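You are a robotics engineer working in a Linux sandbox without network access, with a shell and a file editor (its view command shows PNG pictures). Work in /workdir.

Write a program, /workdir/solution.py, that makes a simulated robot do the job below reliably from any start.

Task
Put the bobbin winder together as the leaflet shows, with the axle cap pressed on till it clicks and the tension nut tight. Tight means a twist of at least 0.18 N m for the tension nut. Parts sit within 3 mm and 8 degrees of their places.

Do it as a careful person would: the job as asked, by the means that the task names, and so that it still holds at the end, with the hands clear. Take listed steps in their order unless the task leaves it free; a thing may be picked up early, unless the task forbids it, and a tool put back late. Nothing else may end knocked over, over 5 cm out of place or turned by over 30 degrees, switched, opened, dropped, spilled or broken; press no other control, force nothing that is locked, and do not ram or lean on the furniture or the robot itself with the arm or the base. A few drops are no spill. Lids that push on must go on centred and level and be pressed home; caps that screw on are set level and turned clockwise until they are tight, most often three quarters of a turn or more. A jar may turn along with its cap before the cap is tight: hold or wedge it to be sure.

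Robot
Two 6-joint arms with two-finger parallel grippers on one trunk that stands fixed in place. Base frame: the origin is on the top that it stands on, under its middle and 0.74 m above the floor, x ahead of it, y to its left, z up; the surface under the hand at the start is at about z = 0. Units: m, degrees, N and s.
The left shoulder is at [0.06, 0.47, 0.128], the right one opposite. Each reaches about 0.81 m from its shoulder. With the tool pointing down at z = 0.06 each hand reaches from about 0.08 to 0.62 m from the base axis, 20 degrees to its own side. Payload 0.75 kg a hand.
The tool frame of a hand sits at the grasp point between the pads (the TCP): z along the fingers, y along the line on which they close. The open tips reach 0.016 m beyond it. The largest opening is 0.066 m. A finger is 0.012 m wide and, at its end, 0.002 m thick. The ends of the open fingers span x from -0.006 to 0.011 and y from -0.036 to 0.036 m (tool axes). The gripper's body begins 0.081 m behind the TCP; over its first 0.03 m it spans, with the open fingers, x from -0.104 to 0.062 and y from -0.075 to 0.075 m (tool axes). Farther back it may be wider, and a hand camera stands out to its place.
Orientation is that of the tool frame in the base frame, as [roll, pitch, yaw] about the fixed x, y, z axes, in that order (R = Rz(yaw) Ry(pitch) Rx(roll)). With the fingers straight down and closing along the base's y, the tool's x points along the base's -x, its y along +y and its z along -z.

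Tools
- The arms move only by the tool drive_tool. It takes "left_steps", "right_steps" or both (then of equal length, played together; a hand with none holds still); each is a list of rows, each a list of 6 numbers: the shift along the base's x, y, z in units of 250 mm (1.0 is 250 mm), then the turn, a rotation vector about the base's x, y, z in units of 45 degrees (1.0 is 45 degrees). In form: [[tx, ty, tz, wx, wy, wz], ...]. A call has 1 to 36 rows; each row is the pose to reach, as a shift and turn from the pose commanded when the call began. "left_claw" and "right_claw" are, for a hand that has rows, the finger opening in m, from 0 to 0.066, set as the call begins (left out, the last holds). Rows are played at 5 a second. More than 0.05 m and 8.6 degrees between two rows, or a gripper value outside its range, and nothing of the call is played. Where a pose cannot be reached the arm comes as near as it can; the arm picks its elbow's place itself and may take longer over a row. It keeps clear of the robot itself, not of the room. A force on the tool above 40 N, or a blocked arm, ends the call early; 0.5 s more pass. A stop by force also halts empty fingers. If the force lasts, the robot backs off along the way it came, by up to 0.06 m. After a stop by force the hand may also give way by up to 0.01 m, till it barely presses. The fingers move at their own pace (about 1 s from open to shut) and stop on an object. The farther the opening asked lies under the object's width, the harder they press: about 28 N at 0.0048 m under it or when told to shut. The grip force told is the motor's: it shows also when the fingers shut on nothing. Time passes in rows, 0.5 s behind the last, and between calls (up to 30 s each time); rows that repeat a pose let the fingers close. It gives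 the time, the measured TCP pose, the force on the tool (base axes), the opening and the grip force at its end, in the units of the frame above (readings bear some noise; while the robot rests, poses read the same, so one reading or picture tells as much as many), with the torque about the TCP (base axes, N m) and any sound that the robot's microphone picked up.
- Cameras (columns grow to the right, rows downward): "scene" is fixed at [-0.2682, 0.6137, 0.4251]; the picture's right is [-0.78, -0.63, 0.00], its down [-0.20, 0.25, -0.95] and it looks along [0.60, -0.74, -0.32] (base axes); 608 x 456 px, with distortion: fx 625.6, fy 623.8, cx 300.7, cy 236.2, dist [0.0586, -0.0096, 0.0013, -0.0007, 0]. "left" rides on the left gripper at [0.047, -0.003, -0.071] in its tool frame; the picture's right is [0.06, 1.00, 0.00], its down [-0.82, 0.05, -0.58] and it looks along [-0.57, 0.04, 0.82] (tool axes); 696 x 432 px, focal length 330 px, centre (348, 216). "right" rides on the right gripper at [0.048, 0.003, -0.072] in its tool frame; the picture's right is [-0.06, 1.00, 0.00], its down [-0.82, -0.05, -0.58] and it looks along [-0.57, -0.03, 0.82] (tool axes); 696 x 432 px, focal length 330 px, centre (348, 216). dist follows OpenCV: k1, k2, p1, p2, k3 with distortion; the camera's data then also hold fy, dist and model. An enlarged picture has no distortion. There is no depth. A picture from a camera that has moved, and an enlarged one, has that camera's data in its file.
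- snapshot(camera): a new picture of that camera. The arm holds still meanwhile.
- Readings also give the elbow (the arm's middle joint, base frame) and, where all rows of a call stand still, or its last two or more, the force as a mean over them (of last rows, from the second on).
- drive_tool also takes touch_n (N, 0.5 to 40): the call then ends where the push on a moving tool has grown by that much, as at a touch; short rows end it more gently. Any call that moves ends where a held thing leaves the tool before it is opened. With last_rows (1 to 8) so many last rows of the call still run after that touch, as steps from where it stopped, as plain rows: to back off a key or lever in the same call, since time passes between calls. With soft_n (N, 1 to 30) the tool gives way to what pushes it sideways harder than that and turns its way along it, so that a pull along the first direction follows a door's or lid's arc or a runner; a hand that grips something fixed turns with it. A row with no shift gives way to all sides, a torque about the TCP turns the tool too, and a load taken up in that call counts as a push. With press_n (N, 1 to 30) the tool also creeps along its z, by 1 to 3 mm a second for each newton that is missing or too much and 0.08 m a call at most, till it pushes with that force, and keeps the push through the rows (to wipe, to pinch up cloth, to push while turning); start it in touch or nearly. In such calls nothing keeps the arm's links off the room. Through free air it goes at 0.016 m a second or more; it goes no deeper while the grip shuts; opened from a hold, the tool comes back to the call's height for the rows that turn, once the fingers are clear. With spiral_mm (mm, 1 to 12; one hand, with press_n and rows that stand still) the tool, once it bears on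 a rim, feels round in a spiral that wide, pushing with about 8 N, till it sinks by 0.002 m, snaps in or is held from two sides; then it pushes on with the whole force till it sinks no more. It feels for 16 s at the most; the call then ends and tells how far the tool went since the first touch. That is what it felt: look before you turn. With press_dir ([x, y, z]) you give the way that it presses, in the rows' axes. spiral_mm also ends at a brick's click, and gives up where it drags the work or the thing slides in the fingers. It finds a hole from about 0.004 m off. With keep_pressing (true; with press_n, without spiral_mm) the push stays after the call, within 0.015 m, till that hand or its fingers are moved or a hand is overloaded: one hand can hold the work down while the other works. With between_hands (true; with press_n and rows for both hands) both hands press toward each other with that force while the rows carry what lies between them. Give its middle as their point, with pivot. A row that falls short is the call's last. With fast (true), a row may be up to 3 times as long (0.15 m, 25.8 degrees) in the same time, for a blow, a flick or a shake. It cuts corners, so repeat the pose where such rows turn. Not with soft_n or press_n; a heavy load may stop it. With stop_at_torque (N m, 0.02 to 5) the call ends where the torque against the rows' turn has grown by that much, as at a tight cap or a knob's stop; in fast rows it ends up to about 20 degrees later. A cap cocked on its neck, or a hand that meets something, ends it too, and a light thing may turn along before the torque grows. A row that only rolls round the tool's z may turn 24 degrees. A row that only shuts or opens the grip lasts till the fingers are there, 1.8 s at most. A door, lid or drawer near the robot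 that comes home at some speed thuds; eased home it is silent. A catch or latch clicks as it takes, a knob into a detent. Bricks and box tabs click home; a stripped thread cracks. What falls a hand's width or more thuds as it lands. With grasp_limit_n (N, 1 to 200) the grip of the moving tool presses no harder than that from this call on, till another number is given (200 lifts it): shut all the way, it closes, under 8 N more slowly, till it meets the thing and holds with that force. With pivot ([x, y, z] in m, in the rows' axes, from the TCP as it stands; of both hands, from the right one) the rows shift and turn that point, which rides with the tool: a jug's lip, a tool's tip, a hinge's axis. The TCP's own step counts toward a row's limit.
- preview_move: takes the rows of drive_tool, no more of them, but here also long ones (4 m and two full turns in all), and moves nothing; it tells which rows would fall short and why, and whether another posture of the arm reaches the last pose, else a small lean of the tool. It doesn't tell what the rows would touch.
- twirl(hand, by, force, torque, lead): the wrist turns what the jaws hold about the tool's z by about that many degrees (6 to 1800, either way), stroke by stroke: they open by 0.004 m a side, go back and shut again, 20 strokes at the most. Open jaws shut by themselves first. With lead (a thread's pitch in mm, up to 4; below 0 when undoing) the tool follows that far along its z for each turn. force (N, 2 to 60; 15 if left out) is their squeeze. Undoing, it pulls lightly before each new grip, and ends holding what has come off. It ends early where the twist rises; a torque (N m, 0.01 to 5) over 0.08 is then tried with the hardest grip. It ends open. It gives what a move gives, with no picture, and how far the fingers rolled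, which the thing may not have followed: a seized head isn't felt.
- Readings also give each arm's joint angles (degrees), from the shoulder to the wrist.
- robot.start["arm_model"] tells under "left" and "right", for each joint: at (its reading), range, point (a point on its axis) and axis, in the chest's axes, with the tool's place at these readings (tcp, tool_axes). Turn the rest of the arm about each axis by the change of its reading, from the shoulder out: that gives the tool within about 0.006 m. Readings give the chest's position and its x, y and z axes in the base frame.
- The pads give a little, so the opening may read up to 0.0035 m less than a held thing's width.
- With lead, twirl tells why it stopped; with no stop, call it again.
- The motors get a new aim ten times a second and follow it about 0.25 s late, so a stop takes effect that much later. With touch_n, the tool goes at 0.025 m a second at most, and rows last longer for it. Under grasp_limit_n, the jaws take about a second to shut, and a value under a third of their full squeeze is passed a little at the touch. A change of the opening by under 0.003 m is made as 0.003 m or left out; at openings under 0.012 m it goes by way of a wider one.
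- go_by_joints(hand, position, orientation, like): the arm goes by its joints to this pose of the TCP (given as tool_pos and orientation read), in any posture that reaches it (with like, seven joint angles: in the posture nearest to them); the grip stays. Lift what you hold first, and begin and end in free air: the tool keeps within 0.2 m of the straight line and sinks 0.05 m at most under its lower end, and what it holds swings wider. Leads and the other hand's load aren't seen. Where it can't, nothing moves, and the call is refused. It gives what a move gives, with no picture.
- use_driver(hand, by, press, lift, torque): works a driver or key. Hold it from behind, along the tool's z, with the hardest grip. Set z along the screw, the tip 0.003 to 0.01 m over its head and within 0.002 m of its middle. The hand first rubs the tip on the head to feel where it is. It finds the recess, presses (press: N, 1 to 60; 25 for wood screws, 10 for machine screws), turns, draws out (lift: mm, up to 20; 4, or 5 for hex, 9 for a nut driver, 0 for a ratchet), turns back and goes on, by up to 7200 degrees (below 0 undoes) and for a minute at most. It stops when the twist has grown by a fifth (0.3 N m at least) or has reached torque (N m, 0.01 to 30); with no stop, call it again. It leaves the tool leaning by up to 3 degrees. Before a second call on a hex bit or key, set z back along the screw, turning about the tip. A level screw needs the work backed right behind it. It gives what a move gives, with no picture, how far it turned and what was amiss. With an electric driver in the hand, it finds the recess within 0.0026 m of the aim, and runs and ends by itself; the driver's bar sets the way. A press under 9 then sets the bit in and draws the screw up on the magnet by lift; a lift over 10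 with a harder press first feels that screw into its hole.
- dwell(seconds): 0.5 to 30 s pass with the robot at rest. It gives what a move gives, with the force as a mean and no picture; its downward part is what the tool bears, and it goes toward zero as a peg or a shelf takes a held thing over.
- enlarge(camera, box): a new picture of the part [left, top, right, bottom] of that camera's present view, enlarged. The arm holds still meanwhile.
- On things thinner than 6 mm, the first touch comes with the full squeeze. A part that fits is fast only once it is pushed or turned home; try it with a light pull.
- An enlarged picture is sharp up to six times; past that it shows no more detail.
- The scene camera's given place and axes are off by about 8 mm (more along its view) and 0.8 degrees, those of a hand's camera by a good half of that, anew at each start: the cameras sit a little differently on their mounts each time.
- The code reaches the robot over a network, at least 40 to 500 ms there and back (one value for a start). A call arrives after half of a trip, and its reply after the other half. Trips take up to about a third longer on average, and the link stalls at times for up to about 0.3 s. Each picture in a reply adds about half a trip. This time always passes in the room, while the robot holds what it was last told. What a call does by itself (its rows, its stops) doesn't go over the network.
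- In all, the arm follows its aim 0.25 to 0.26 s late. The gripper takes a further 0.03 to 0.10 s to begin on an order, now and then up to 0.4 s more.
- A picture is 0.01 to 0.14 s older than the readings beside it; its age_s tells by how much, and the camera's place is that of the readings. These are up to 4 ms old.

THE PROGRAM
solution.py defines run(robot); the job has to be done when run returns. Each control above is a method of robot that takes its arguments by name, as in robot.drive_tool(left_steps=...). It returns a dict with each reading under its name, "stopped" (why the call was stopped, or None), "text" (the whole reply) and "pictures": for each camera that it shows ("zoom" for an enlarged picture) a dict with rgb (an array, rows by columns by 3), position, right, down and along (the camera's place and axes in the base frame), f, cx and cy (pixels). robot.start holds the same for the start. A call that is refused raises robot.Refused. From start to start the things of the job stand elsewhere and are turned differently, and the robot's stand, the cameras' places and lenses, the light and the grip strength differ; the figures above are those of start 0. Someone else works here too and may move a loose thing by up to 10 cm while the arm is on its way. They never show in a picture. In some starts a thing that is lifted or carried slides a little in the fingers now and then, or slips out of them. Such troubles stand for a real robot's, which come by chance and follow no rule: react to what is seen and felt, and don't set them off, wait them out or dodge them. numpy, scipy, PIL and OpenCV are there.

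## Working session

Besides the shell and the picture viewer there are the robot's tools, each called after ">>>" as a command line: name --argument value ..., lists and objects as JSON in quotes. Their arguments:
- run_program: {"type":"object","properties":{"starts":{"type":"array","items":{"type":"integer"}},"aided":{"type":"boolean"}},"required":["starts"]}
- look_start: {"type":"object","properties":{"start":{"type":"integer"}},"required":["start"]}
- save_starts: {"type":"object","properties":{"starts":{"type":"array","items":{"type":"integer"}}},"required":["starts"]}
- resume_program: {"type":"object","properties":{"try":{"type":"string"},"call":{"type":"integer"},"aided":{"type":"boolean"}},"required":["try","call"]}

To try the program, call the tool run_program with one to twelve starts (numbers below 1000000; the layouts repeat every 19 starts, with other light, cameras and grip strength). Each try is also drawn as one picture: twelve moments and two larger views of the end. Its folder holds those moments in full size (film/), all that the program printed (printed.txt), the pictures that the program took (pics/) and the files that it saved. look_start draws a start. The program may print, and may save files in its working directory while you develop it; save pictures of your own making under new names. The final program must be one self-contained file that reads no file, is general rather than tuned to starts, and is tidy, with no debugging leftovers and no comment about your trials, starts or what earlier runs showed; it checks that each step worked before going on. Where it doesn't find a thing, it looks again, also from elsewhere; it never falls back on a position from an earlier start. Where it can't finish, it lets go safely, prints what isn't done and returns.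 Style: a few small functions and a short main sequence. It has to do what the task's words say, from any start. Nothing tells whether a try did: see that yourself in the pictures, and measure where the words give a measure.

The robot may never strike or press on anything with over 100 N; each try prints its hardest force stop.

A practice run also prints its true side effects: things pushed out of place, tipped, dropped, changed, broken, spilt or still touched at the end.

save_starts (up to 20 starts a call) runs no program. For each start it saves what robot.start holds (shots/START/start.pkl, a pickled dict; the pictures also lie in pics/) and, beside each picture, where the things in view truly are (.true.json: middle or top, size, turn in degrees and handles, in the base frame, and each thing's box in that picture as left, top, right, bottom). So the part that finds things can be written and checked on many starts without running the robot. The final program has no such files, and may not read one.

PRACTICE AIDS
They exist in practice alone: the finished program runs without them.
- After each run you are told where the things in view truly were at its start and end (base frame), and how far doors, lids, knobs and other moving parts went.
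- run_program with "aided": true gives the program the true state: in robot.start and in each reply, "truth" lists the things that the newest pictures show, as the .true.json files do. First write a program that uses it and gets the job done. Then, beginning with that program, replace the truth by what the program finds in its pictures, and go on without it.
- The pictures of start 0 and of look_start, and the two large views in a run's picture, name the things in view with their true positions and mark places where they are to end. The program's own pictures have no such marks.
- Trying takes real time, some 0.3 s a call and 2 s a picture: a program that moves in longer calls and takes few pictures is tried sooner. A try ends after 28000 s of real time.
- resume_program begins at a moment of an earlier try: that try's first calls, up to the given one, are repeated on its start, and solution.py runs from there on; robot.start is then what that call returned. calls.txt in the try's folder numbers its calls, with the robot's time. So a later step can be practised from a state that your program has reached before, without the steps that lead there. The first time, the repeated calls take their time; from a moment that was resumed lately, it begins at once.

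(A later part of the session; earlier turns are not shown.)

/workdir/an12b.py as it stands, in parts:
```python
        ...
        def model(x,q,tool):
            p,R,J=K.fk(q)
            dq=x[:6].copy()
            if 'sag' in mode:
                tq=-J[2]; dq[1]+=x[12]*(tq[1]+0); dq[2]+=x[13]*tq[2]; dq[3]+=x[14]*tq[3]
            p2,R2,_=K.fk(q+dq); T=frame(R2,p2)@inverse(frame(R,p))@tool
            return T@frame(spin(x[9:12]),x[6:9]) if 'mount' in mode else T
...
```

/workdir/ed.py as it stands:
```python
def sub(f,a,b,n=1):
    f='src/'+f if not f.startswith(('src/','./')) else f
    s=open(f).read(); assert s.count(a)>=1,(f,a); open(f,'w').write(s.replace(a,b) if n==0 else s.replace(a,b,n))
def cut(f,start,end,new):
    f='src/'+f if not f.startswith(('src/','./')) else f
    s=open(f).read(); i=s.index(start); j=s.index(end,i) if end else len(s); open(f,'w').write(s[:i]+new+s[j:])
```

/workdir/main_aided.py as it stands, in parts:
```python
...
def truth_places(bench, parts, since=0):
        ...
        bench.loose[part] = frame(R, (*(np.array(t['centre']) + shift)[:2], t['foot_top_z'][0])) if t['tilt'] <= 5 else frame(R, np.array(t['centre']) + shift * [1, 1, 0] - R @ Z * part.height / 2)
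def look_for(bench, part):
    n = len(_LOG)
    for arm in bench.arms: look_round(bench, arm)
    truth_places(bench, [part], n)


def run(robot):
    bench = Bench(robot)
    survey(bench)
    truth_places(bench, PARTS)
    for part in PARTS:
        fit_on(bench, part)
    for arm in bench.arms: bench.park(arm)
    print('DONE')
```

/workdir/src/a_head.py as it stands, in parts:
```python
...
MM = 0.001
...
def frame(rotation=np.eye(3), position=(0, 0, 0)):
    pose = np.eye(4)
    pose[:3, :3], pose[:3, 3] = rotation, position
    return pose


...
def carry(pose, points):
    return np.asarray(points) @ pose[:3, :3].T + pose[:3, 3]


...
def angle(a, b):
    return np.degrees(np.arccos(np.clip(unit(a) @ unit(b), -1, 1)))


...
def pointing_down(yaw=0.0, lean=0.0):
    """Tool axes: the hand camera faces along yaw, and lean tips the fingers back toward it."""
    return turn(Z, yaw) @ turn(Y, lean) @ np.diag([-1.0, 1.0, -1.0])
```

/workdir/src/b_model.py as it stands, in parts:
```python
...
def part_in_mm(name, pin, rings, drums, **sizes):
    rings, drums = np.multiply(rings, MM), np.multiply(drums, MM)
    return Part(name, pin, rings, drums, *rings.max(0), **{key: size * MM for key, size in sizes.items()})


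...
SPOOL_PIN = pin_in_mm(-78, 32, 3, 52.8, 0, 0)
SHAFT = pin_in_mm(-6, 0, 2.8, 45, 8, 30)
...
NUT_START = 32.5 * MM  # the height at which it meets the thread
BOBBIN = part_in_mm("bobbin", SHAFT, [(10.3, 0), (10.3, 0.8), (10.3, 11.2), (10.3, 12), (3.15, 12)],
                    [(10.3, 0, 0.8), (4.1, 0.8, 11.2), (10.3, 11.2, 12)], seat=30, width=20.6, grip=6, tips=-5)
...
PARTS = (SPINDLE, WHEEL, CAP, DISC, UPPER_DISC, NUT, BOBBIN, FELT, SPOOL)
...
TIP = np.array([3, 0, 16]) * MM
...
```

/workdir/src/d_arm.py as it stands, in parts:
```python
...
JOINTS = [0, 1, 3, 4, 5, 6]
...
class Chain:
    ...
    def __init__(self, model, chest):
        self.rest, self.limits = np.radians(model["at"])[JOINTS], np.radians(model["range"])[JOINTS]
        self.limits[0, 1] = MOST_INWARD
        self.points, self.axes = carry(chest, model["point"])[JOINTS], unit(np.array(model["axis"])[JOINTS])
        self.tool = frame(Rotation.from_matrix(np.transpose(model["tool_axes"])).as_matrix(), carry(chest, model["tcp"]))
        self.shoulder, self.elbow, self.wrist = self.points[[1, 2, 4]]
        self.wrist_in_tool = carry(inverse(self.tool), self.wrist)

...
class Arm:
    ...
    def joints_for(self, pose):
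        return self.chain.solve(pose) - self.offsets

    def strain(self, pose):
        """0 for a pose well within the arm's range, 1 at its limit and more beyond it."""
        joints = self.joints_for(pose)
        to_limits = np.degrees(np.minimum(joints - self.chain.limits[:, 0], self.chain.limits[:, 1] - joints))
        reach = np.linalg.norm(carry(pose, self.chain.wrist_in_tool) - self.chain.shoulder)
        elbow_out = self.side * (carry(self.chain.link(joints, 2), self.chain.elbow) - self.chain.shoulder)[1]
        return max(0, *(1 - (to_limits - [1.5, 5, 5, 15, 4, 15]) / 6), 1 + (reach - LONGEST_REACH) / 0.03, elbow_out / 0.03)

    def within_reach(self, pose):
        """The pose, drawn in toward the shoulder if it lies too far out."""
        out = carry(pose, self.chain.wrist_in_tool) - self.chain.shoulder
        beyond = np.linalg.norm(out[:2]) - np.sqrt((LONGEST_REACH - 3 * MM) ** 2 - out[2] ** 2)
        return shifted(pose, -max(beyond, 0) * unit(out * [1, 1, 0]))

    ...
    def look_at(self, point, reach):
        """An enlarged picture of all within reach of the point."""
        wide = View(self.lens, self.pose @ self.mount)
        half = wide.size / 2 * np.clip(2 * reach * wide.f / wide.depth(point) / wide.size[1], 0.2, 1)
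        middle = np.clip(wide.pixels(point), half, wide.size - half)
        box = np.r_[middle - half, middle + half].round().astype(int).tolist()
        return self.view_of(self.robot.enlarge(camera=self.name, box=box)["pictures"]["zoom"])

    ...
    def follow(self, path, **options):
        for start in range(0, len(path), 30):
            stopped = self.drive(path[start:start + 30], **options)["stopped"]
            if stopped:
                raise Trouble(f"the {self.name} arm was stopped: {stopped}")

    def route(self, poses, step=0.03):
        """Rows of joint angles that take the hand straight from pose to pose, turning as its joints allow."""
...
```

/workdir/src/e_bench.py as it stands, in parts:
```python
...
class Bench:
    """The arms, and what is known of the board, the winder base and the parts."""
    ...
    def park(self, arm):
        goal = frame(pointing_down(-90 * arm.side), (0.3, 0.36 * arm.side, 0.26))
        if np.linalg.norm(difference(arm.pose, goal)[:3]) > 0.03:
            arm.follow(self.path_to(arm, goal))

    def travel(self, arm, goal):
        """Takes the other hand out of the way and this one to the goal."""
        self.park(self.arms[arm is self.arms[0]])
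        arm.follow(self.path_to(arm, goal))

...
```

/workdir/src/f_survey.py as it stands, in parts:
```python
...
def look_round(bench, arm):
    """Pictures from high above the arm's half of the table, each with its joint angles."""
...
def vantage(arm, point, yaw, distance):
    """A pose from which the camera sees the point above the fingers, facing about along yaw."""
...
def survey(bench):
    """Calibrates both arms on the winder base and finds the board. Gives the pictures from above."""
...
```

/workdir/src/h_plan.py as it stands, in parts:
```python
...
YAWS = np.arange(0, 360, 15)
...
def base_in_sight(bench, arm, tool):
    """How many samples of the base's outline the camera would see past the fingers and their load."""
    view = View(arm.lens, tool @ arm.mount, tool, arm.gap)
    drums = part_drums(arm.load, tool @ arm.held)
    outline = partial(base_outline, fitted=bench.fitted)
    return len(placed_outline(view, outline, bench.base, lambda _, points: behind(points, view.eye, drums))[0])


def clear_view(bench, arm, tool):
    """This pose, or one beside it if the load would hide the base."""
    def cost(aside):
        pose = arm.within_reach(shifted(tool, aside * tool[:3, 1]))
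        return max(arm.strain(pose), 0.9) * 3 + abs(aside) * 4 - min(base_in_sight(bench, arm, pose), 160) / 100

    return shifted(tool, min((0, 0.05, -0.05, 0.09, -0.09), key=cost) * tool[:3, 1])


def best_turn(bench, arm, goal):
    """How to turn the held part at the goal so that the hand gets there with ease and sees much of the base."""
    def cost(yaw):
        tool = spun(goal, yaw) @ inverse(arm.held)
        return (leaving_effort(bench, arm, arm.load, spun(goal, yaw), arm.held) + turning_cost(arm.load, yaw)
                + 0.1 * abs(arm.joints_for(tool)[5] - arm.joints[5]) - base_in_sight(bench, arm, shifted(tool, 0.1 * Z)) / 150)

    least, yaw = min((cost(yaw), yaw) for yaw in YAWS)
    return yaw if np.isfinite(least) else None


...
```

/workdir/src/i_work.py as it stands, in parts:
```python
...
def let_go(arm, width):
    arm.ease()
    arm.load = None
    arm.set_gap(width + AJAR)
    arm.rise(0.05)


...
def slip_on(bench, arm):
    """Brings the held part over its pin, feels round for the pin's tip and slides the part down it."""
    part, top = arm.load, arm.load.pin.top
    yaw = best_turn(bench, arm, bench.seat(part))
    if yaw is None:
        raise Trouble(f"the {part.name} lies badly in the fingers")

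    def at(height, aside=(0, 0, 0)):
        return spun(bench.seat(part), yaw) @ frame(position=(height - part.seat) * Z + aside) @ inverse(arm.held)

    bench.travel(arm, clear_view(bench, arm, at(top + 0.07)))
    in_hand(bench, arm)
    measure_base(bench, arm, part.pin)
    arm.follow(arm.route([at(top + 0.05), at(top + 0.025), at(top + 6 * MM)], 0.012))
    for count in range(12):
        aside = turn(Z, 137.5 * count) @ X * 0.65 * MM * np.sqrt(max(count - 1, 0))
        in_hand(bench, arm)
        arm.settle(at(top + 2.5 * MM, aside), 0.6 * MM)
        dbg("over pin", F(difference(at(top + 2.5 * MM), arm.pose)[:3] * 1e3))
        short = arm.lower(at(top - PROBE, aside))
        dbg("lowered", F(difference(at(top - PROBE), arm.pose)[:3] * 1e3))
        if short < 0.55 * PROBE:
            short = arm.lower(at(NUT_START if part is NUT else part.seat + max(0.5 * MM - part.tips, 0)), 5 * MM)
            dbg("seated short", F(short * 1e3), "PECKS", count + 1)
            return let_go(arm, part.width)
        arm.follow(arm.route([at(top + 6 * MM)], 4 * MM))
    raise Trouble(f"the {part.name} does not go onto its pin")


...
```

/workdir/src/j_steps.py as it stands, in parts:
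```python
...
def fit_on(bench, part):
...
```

>>> run_program --starts '[22,29,31,32,33,34,35,36,37]' --aided true

```text
start 22: the program ran to its end; ended at 59 s after 32 calls; force stops 0; side effects: none; picture: runs/029_start22/film.png
truly, at the start (base frame, m): winder base middle [0.292, -0.022, 0.042], turned -90.0 degrees; crank wheel middle [0.372, -0.238, 0.027], turned -110.0 degrees; tyred spindle middle [0.183, -0.088, 0.027], turned -105.0 degrees; brass bobbin middle [0.222, -0.192, 0.02], turned -90.0 degrees; tension disc middle [0.292, 0.228, 0.016], turned -90.0 degrees; tension disc middle [0.292, 0.158, 0.016], turned -90.0 degrees; spool felt middle [0.367, 0.228, 0.017], turned -90.0 degrees; thread spool middle [0.426, 0.203, 0.034], turned 70.0 degrees; axle cap middle [0.197, -0.011, 0.014], turned -30.0 degrees; tension nut middle [0.153, 0.124, 0.014], turned -60.0 degrees; bobbin winder board middle [0.292, -0.022, 0.009], turned -90.0 degrees; bobbin winder leaflet middle [0.577, -0.017, 0.133], turned -92.0 degrees
truly, at the end (base frame, m): winder base middle [0.292, -0.022, 0.042], turned -90.0 degrees; crank wheel middle [0.372, -0.238, 0.027], turned -110.0 degrees; tyred spindle middle [0.183, -0.088, 0.027], turned -105.0 degrees; brass bobbin middle [0.222, -0.192, 0.02], turned -90.0 degrees; tension disc middle [0.292, 0.228, 0.016], turned -90.0 degrees; tension disc middle [0.292, 0.158, 0.016], turned -90.0 degrees; spool felt middle [0.367, 0.228, 0.017], turned -90.0 degrees; thread spool middle [0.426, 0.203, 0.034], turned 70.0 degrees; axle cap middle [0.197, -0.011, 0.014], turned -30.0 degrees; tension nut middle [0.153, 0.124, 0.014], turned -60.0 degrees; bobbin winder board middle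 [0.292, -0.022, 0.009], turned -90.0 degrees; bobbin winder leaflet middle [0.577, -0.017, 0.133], turned -92.0 degrees
  [31] calib 13 -0.0 -0.0 0.3 0.4 -1.9 -2.1 | 1.8 -0.1 -0.2 -4.0 -2.2 4.4 | tilt 0.1 0.2 0.1 0.1 -0.1 0.1 rms 0.99 3.0 base 296.9 -23.4 26.0 -90.0
  [31] board 297.7 -23.5 0.7 0.2

start 29: the program ran to its end; ended at 69 s after 32 calls; force stops 0; side effects: none; picture: runs/029_start29/film.png
truly, at the start (base frame, m): winder base middle [0.205, 0.015, 0.042], turned -24.0 degrees; crank wheel middle [0.33, -0.166, 0.027], turned -90.0 degrees; brass bobbin middle [0.172, -0.192, 0.02], turned -90.0 degrees; tension disc middle [0.242, 0.228, 0.016], turned -90.0 degrees; tension disc middle [0.242, 0.158, 0.016], turned -90.0 degrees; spool felt middle [0.317, 0.228, 0.017], turned -90.0 degrees; thread spool middle [0.383, 0.031, 0.034], turned 10.0 degrees; axle cap middle [0.082, -0.215, 0.014], turned -168.0 degrees; tension nut middle [0.183, 0.316, 0.008], turned 147.0 degrees; bobbin winder board middle [0.242, -0.022, 0.009], turned -90.0 degrees; bobbin winder leaflet middle [0.53, -0.003, 0.133], turned -88.0 degrees; blue toddler t-shirt middle [0.289, -0.506, 0.032], its own corners (two of the hem, then the upper outer ends) [[0.368, -0.502, 0.001], [0.296, -0.51, 0.001], [0.24, -0.408, 0.001], [0.344, -0.583, 0.001]], the middle of its top edge [0.205, -0.483, 0.005], 20% lying open
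truly, at the end (base frame, m): winder base middle [0.205, 0.015, 0.042], turned -24.0 degrees; crank wheel middle [0.33, -0.166, 0.027], turned -90.0 degrees; brass bobbin middle [0.172, -0.192, 0.02], turned -90.0 degrees; tension disc middle [0.242, 0.228, 0.016], turned -90.0 degrees; tension disc middle [0.242, 0.158, 0.016], turned -90.0 degrees; spool felt middle [0.317, 0.228, 0.017], turned -90.0 degrees; thread spool middle [0.383, 0.031, 0.034], turned 10.0 degrees; axle cap middle [0.082, -0.215, 0.014], turned -168.0 degrees; tension nut middle [0.183, 0.316, 0.008], turned 147.0 degrees; bobbin winder board middle [0.242, -0.022, 0.009], turned -90.0 degrees; bobbin winder leaflet middle [0.53, -0.003, 0.133], turned -88.0 degrees
  [31] calib 13 -0.5 0.4 -0.0 -0.9 1.0 -0.3 | 0.6 -0.3 0.0 1.8 -3.0 -2.3 | tilt -0.1 -0.1 0.0 0.1 0.0 -0.1 rms 0.96 2.8 base 208.4 19.0 26.0 -23.5
  [31] board 245.3 -17.7 1.5 0.7

start 31: the program ran to its end; ended at 67 s after 32 calls; force stops 0; side effects: none; picture: runs/029_start31/film.png
truly, at the start (base frame, m): winder base middle [0.311, 0.035, 0.042], turned 164.0 degrees; crank wheel middle [0.431, -0.25, 0.027], turned 161.0 degrees; tyred spindle middle [0.227, -0.25, 0.027], turned 162.0 degrees; brass bobbin middle [0.272, -0.192, 0.02], turned -90.0 degrees; tension disc middle [0.342, 0.228, 0.016], turned -90.0 degrees; tension disc middle [0.342, 0.158, 0.016], turned -90.0 degrees; spool felt middle [0.417, 0.228, 0.017], turned -90.0 degrees; thread spool middle [0.48, 0.106, 0.034], turned -169.0 degrees; axle cap middle [0.102, -0.049, 0.008], turned -178.0 degrees; tension nut middle [0.288, 0.27, 0.014], turned 64.0 degrees; bobbin winder board middle [0.342, -0.022, 0.009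], turned -90.0 degrees; bobbin winder leaflet middle [0.622, -0.022, 0.133], turned -90.0 degrees; blue toddler t-shirt middle [0.389, -0.506, 0.032], its own corners (two of the hem, then the upper outer ends) [[0.468, -0.502, 0.001], [0.396, -0.51, 0.001], [0.34, -0.408, 0.001], [0.444, -0.583, 0.001]], the middle of its top edge [0.305, -0.483, 0.005], 20% lying open
truly, at the end (base frame, m): winder base middle [0.311, 0.035, 0.042], turned 164.0 degrees; crank wheel middle [0.431, -0.25, 0.027], turned 161.0 degrees; brass bobbin middle [0.272, -0.192, 0.02], turned -90.0 degrees; tension disc middle [0.342, 0.228, 0.016], turned -90.0 degrees; tension disc middle [0.342, 0.158, 0.016], turned -90.0 degrees; spool felt middle [0.417, 0.228, 0.017], turned -90.0 degrees; thread spool middle [0.48, 0.106, 0.034], turned -169.0 degrees; axle cap middle [0.102, -0.049, 0.008], turned -178.0 degrees; tension nut middle [0.288, 0.27, 0.014], turned 64.0 degrees; bobbin winder board middle [0.342, -0.022, 0.009], turned -90.0 degrees; bobbin winder leaflet middle [0.622, -0.022, 0.133], turned -90.0 degrees
  [31] calib 12 -1.4 0.1 -0.4 2.7 0.9 -2.8 | -1.7 0.1 -0.1 3.9 -0.2 -1.9 | tilt 0.2 0.2 0.1 0.1 0.3 -0.1 rms 1.07 3.3 base 314.2 35.8 26.0 164.7
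  [31] board 345.0 -20.9 2.2 0.2

start 32: the program ran to its end; ended at 68 s after 32 calls; force stops 0; side effects: none; picture: runs/029_start32/film.png
truly, at the start (base frame, m): winder base middle [0.232, -0.002, 0.042], turned 179.0 degrees; crank wheel middle [0.362, -0.236, 0.027], turned 143.0 degrees; tyred spindle middle [0.146, -0.187, 0.027], turned -166.0 degrees; brass bobbin middle [0.222, -0.192, 0.02], turned -90.0 degrees; tension disc middle [0.292, 0.228, 0.016], turned -90.0 degrees; tension disc middle [0.292, 0.158, 0.016], turned -90.0 degrees; spool felt middle [0.367, 0.228, 0.017], turned -90.0 degrees; thread spool middle [0.399, 0.047, 0.034], turned -63.0 degrees; axle cap middle [0.041, -0.154, 0.008], turned 153.0 degrees; tension nut middle [0.213, 0.099, 0.014], turned -1.0 degrees; bobbin winder board middle [0.292, -0.022, 0.009], turned -90.0 degrees; bobbin winder leaflet middle [0.58, -0.01, 0.133], turned -89.0 degrees; blue toddler t-shirt middle [0.339, -0.506, 0.032], its own corners (two of the hem, then the upper outer ends) [[0.418, -0.501, 0.001], [0.346, -0.51, 0.001], [0.29, -0.408, 0.001], [0.394, -0.583, 0.001]], the middle of its top edge [0.255, -0.483, 0.005], 20% lying open
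truly, at the end (base frame, m): winder base middle [0.232, -0.002, 0.042], turned 179.0 degrees; crank wheel middle [0.362, -0.236, 0.027], turned 143.0 degrees; tyred spindle middle [0.146, -0.187, 0.027], turned -166.0 degrees; brass bobbin middle [0.222, -0.192, 0.02], turned -90.0 degrees; tension disc middle [0.292, 0.228, 0.016], turned -90.0 degrees; tension disc middle [0.292, 0.158, 0.016], turned -90.0 degrees; spool felt middle [0.367, 0.228, 0.017], turned -90.0 degrees; thread spool middle [0.399, 0.047, 0.034], turned -63.0 degrees; axle cap middle [0.041, -0.154, 0.008], turned 153.0 degrees; tension nut middle [0.213, 0.099, 0.014], turned -1.0 degrees; bobbin winder board middle [0.292, -0.022, 0.009], turned -90.0 degrees; bobbin winder leaflet middle [0.58, -0.01, 0.133], turned -89.0 degrees
  [31] calib 12 -1.1 0.3 -1.0 2.0 2.6 1.2 | 1.7 0.5 -0.3 -3.6 -0.9 1.3 | tilt -0.1 -0.4 -0.0 0.1 -0.1 0.0 rms 0.91 2.7 base 230.4 -3.1 26.0 -179.9
  [31] board 290.6 -22.4 2.3 0.8

start 33: the program ran to its end; ended at 68 s after 33 calls; force stops 0; side effects: none; picture: runs/029_start33/film.png
truly, at the start (base frame, m): winder base middle [0.415, 0.042, 0.042], turned 83.0 degrees; crank wheel middle [0.412, -0.183, 0.027], turned -131.0 degrees; tyred spindle middle [0.161, -0.105, 0.021], turned 116.0 degrees; brass bobbin middle [0.272, -0.142, 0.02], turned -90.0 degrees; tension disc middle [0.342, 0.278, 0.016], turned -90.0 degrees; tension disc middle [0.342, 0.208, 0.016], turned -90.0 degrees; spool felt middle [0.417, 0.278, 0.017], turned -90.0 degrees; thread spool middle [0.298, 0.135, 0.034], turned -21.0 degrees; axle cap middle [0.25, -0.016, 0.014], turned -143.0 degrees; tension nut middle [0.243, 0.097, 0.014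], turned -53.0 degrees; bobbin winder board middle [0.342, 0.028, 0.009], turned -90.0 degrees; bobbin winder leaflet middle [0.622, 0.028, 0.133], turned -90.0 degrees; blue toddler t-shirt middle [0.389, -0.456, 0.032], its own corners (two of the hem, then the upper outer ends) [[0.468, -0.451, 0.001], [0.396, -0.46, 0.001], [0.34, -0.358, 0.001], [0.444, -0.533, 0.001]], the middle of its top edge [0.305, -0.433, 0.005], 20% lying open
truly, at the end (base frame, m): winder base middle [0.415, 0.042, 0.042], turned 83.0 degrees; crank wheel middle [0.412, -0.183, 0.027], turned -131.0 degrees; tyred spindle middle [0.161, -0.105, 0.021], turned 116.0 degrees; brass bobbin middle [0.272, -0.142, 0.02], turned -90.0 degrees; tension disc middle [0.342, 0.278, 0.016], turned -90.0 degrees; tension disc middle [0.342, 0.208, 0.016], turned -90.0 degrees; spool felt middle [0.417, 0.278, 0.017], turned -90.0 degrees; thread spool middle [0.298, 0.135, 0.034], turned -21.0 degrees; axle cap middle [0.25, -0.016, 0.014], turned -143.0 degrees; tension nut middle [0.243, 0.097, 0.014], turned -53.0 degrees; bobbin winder board middle [0.342, 0.028, 0.009], turned -90.0 degrees; bobbin winder leaflet middle [0.622, 0.028, 0.133], turned -90.0 degrees; blue toddler t-shirt middle [0.389, -0.456, 0.032], its own corners (two of the hem, then the upper outer ends) [[0.468, -0.451, 0.001], [0.396, -0.46, 0.001], [0.34, -0.358, 0.001], [0.444, -0.533, 0.001]], the middle of its top edge [0.305, -0.433, 0.005], 20% lying open
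  [32] calib 9 -1.0 -0.4 0.3 1.1 0.8 -2.7 | -0.7 -0.1 0.2 3.3 -1.4 0.2 | tilt -0.3 -0.2 0.1 -0.1 -0.1 0.0 rms 0.58 2.2 base 415.8 46.9 26.0 83.2
  [32] board 342.6 32.1 1.0 0.7

start 34: the program ran to its end; ended at 58 s after 32 calls; force stops 0; side effects: none; picture: runs/029_start34/film.png
truly, at the start (base frame, m): winder base middle [0.258, 0.064, 0.042], turned 168.0 degrees; crank wheel middle [0.32, -0.171, 0.027], turned 11.0 degrees; tyred spindle middle [0.141, -0.088, 0.027], turned 145.0 degrees; brass bobbin middle [0.219, -0.148, 0.02], turned -89.0 degrees; tension disc middle [0.281, 0.274, 0.016], turned -89.0 degrees; tension disc middle [0.282, 0.204, 0.016], turned -89.0 degrees; spool felt middle [0.356, 0.275, 0.017], turned -89.0 degrees; thread spool middle [0.413, 0.049, 0.034], turned -24.0 degrees; axle cap middle [0.196, -0.255, 0.014], turned 159.0 degrees; tension nut middle [0.445, 0.299, 0.014], turned 172.0 degrees; bobbin winder board middle [0.286, 0.024, 0.009], turned -89.0 degrees; bobbin winder leaflet middle [0.581, -0.037, 0.133], turned -89.0 degrees
truly, at the end (base frame, m): winder base middle [0.258, 0.064, 0.042], turned 168.0 degrees; crank wheel middle [0.32, -0.171, 0.027], turned 11.0 degrees; tyred spindle middle [0.141, -0.088, 0.027], turned 145.0 degrees; brass bobbin middle [0.219, -0.148, 0.02], turned -89.0 degrees; tension disc middle [0.281, 0.274, 0.016], turned -89.0 degrees; tension disc middle [0.282, 0.204, 0.016], turned -89.0 degrees; spool felt middle [0.356, 0.275, 0.017], turned -89.0 degrees; thread spool middle [0.413, 0.049, 0.034], turned -24.0 degrees; axle cap middle [0.196, -0.255, 0.014], turned 159.0 degrees; tension nut middle [0.445, 0.299, 0.014], turned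 172.0 degrees; bobbin winder board middle [0.286, 0.024, 0.009], turned -89.0 degrees; bobbin winder leaflet middle [0.581, -0.037, 0.133], turned -89.0 degrees
  [31] calib 12 0.6 0.5 -0.6 -1.7 0.7 -0.2 | 1.9 0.5 -0.4 -4.9 -0.6 -3.1 | tilt 0.0 0.0 -0.0 0.1 0.2 -0.1 rms 1.03 3.0 base 256.9 64.0 26.0 168.6
  [31] board 285.1 23.4 2.0 1.3

start 35: the program ran to its end; ended at 66 s after 32 calls; force stops 0; side effects: none; picture: runs/029_start35/film.png
truly, at the start (base frame, m): winder base middle [0.284, -0.018, 0.042], turned 4.0 degrees; crank wheel middle [0.295, -0.21, 0.027], turned -177.0 degrees; tyred spindle middle [0.127, 0.024, 0.027], turned -47.0 degrees; brass bobbin middle [0.172, -0.192, 0.02], turned -90.0 degrees; tension disc middle [0.242, 0.228, 0.016], turned -90.0 degrees; tension disc middle [0.242, 0.158, 0.016], turned -90.0 degrees; spool felt middle [0.317, 0.228, 0.017], turned -90.0 degrees; thread spool middle [0.173, 0.155, 0.034], turned 108.0 degrees; axle cap middle [0.126, -0.287, 0.014], turned -155.0 degrees; tension nut middle [0.385, 0.307, 0.008], turned -35.0 degrees; bobbin winder leaflet middle [0.522, -0.022, 0.133], turned -90.0 degrees; bobbin winder board middle [0.242, -0.022, 0.009], turned -90.0 degrees; blue toddler t-shirt middle [0.289, -0.506, 0.032], its own corners (two of the hem, then the upper outer ends) [[0.368, -0.502, 0.001], [0.296, -0.51, 0.001], [0.24, -0.408, 0.001], [0.344, -0.583, 0.001]], the middle of its top edge [0.205, -0.483, 0.005], 20% lying open
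truly, at the end (base frame, m): winder base middle [0.284, -0.018, 0.042], turned 4.0 degrees; crank wheel middle [0.295, -0.21, 0.027], turned -177.0 degrees; tyred spindle middle [0.127, 0.024, 0.027], turned -47.0 degrees; brass bobbin middle [0.172, -0.192, 0.02], turned -90.0 degrees; tension disc middle [0.242, 0.228, 0.016], turned -90.0 degrees; tension disc middle [0.242, 0.158, 0.016], turned -90.0 degrees; spool felt middle [0.317, 0.228, 0.017], turned -90.0 degrees; thread spool middle [0.173, 0.155, 0.034], turned 108.0 degrees; axle cap middle [0.126, -0.287, 0.014], turned -155.0 degrees; tension nut middle [0.385, 0.307, 0.008], turned -35.0 degrees; bobbin winder board middle [0.242, -0.022, 0.009], turned -90.0 degrees; bobbin winder leaflet middle [0.522, -0.022, 0.133], turned -90.0 degrees
  [31] calib 12 1.7 0.4 -0.7 -3.5 -0.7 3.3 | -1.3 -0.0 -0.4 2.5 1.3 -0.1 | tilt 0.3 0.2 -0.1 0.2 0.2 -0.0 rms 0.61 1.7 base 284.2 -17.0 26.0 3.5
  [31] board 242.2 -20.6 2.6 -0.6

start 36: the program ran to its end; ended at 61 s after 32 calls; force stops 0; side effects: none; picture: runs/029_start36/film.png
truly, at the start (base frame, m): winder base middle [0.292, -0.072, 0.042], turned -90.0 degrees; crank wheel middle [0.363, -0.245, 0.027], turned 94.0 degrees; tyred spindle middle [0.195, -0.085, 0.027], turned -158.0 degrees; brass bobbin middle [0.222, -0.242, 0.02], turned -90.0 degrees; tension disc middle [0.292, 0.178, 0.016], turned -90.0 degrees; tension disc middle [0.292, 0.108, 0.016], turned -90.0 degrees; spool felt middle [0.367, 0.178, 0.017], turned -90.0 degrees; thread spool middle [0.419, -0.048, 0.034], turned 59.0 degrees; axle cap middle [0.196, -0.042, 0.014], turned -9.0 degrees; tension nut middle [0.269, 0.225, 0.014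], turned -98.0 degrees; bobbin winder board middle [0.292, -0.072, 0.009], turned -90.0 degrees; bobbin winder leaflet middle [0.579, -0.096, 0.133], turned -89.0 degrees
truly, at the end (base frame, m): winder base middle [0.292, -0.072, 0.042], turned -90.0 degrees; crank wheel middle [0.363, -0.245, 0.027], turned 94.0 degrees; tyred spindle middle [0.195, -0.085, 0.027], turned -158.0 degrees; brass bobbin middle [0.222, -0.242, 0.02], turned -90.0 degrees; tension disc middle [0.292, 0.178, 0.016], turned -90.0 degrees; tension disc middle [0.292, 0.108, 0.016], turned -90.0 degrees; spool felt middle [0.367, 0.178, 0.017], turned -90.0 degrees; thread spool middle [0.419, -0.048, 0.034], turned 59.0 degrees; axle cap middle [0.196, -0.042, 0.014], turned -9.0 degrees; tension nut middle [0.269, 0.225, 0.014], turned -98.0 degrees; bobbin winder board middle [0.292, -0.072, 0.009], turned -90.0 degrees; bobbin winder leaflet middle [0.579, -0.096, 0.133], turned -89.0 degrees
  [31] calib 11 1.0 0.7 -0.4 -3.1 1.8 -0.1 | 0.0 -0.3 0.4 -0.2 1.1 0.7 | tilt 0.3 0.2 0.0 0.0 -0.0 0.0 rms 0.78 2.0 base 287.5 -71.9 26.0 -90.3
  [31] board 287.8 -71.7 1.5 -0.3

start 37: the program ran to its end; ended at 60 s after 32 calls; force stops 0; side effects: none; picture: runs/029_start37/film.png
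truly, at the start (base frame, m): winder base middle [0.292, 0.028, 0.042], turned -90.0 degrees; crank wheel middle [0.364, -0.164, 0.027], turned 74.0 degrees; tyred spindle middle [0.236, -0.212, 0.027], turned 105.0 degrees; brass bobbin middle [0.222, -0.142, 0.02], turned -90.0 degrees; tension disc middle [0.292, 0.278, 0.016], turned -90.0 degrees; tension disc middle [0.292, 0.208, 0.016], turned -90.0 degrees; spool felt middle [0.367, 0.278, 0.017], turned -90.0 degrees; thread spool middle [0.417, 0.156, 0.034], turned 148.0 degrees; axle cap middle [0.109, -0.104, 0.008], turned 63.0 degrees; tension nut middle [0.14, 0.142, 0.014], turned 7.0 degrees; bobbin winder board middle [0.292, 0.028, 0.009], turned -90.0 degrees; bobbin winder leaflet middle [0.576, 0.034, 0.133], turned -89.0 degrees
truly, at the end (base frame, m): winder base middle [0.292, 0.028, 0.042], turned -90.0 degrees; crank wheel middle [0.364, -0.164, 0.027], turned 74.0 degrees; tyred spindle middle [0.236, -0.212, 0.027], turned 105.0 degrees; brass bobbin middle [0.222, -0.142, 0.02], turned -90.0 degrees; tension disc middle [0.292, 0.278, 0.016], turned -90.0 degrees; tension disc middle [0.292, 0.208, 0.016], turned -90.0 degrees; spool felt middle [0.367, 0.278, 0.017], turned -90.0 degrees; thread spool middle [0.417, 0.156, 0.034], turned 148.0 degrees; axle cap middle [0.109, -0.104, 0.008], turned 63.0 degrees; tension nut middle [0.14, 0.142, 0.014], turned 7.0 degrees; bobbin winder board middle [0.292, 0.028, 0.009], turned -90.0 degrees; bobbin winder leaflet middle [0.576, 0.034, 0.133], turned -89.0 degrees
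  [31] calib 11 -0.8 -0.2 0.0 2.3 -0.3 -3.4 | 0.9 0.3 -0.0 -2.7 -0.3 0.8 | tilt -0.2 0.0 0.1 -0.0 0.4 0.1 rms 0.81 2.5 base 293.0 26.0 26.0 -89.8
  [31] board 293.1 26.0 1.2 0.2
```

```bash
cd /workdir
python3 - <<'E'
from ed import *
f='b_model.py'
cut(f,'BOBBIN = ','FELT = ','''BOBBIN = part_in_mm("bobbin", SHAFT, [(10.2, 0), (10.2, 0.8), (10.2, 11.2), (10.2, 12), (3.15, 12)],
                    [(10.2, 0, 0.8), (4.1, 0.8, 11.2), (10.2, 11.2, 12)], seat=30, width=20.4, grip=6, tips=-5)
''')
cut(f,'SPOOL = ','PARTS = ','''SPOOL = part_in_mm("thread spool", SPOOL_PIN, [(15.6, 0), (15.6, 3), (14.7, 3), (15.6, 53), (15.6, 56), (3.6, 56)],
                   [(15.6, 0, 3), (14.7, 3, 53), (15.6, 53, 56)], seat=5, width=31, grip=47, tips=38)
''')
f='d_arm.py'
sub(f,'np.radians(model["range"])[JOINTS]','np.radians(np.add(model["range"], [2, -2]))[JOINTS]')
sub(f,'[1.5, 5, 5, 15, 4, 15]','[1.5, 3, 3, 13, 2, 13]')
f='h_plan.py'
cut(f,'def clear_view','def best_turn','''def clear_view(bench, arm, tool):
    """This pose or, if the load would hide the base, a near one from which the camera sees it."""
    def cost(pose):
        away = np.linalg.norm(arm.joints_for(pose) - arm.joints_for(tool))
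        return 3 * max(arm.strain(pose), 0.9) + away / 2 - min(base_in_sight(bench, arm, pose), 160) / 60

    if base_in_sight(bench, arm, tool) > 120:
        return tool
    poses = [frame(pointing_down(yaw, lean), tool[:3, 3] + (x, y, 0.01))
             for yaw, lean, x, y in product(YAWS[::2], (-20, 0, 20), (-0.08, 0, 0.08), (-0.08, 0, 0.08))]
    return min([tool] + [pose for pose in poses if arm.strain(pose) < 1], key=cost)


''')
f='i_work.py'
sub(f,'''    arm.follow(arm.route([at(top + 0.05), at(top + 0.025), at(top + 6 * MM)], 0.012))''','''    arm.follow(arm.route([arm.within_reach(at(top + 0.06))]))
    arm.follow(arm.route([at(top + 0.025), at(top + 6 * MM)], 0.012))''')
E
python3 - <<'E'
s=open('/workdir/truthp.py').read()
s=s[:s.index('def look_for')]+'''def look_for(bench, part):
    n = len(_LOG)
    for arm in bench.arms: look_round(bench, arm)
    truth_places(bench, [part], n)
    p = bench.loose[part]
    if angle(p[:3, 2], Z) > 5:
        arm = bench.arms[int(p[1, 3] < 0)]
        for yaw in (-150, -40):
            bench.travel(arm, vantage(arm, p[:3, 3], yaw * arm.side, 0.19)); arm.look_at(p[:3, 3], 0.05)
        del bench.loose[part]
        raise KeyError(part.name)
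'''
open('/workdir/truthp.py','w').write(s)
open('/workdir/main_aided.py','w').write(s+'''
def run(robot):
    bench = Bench(robot)
    survey(bench)
    truth_places(bench, PARTS)
    for part in PARTS:
        try: fit_on(bench, part)
        except Exception as e:
            print('FAILED', part.name, repr(e))
            for arm in bench.arms:
                if arm.load or carry(arm.pose, TIP)[2] < 0.1: let_go(arm, arm.gap)
    for arm in bench.arms: bench.park(arm)
    print('DONE')
''')
E
cat >> devtail.py <<'E'
_print = print
_OUT = []
def print(*a): _OUT.append(' '.join(map(str, a)))
_run2 = run
def run(robot):
    try: _run2(robot)
    finally:
        open('dbg.txt', 'w').write('\n'.join(_OUT) + '\n')
        _print('\n'.join(l[:150] for l in _OUT if not l.startswith('  [')))
E
python3 build.py main_aided.py
```

```text
1439 lines
```

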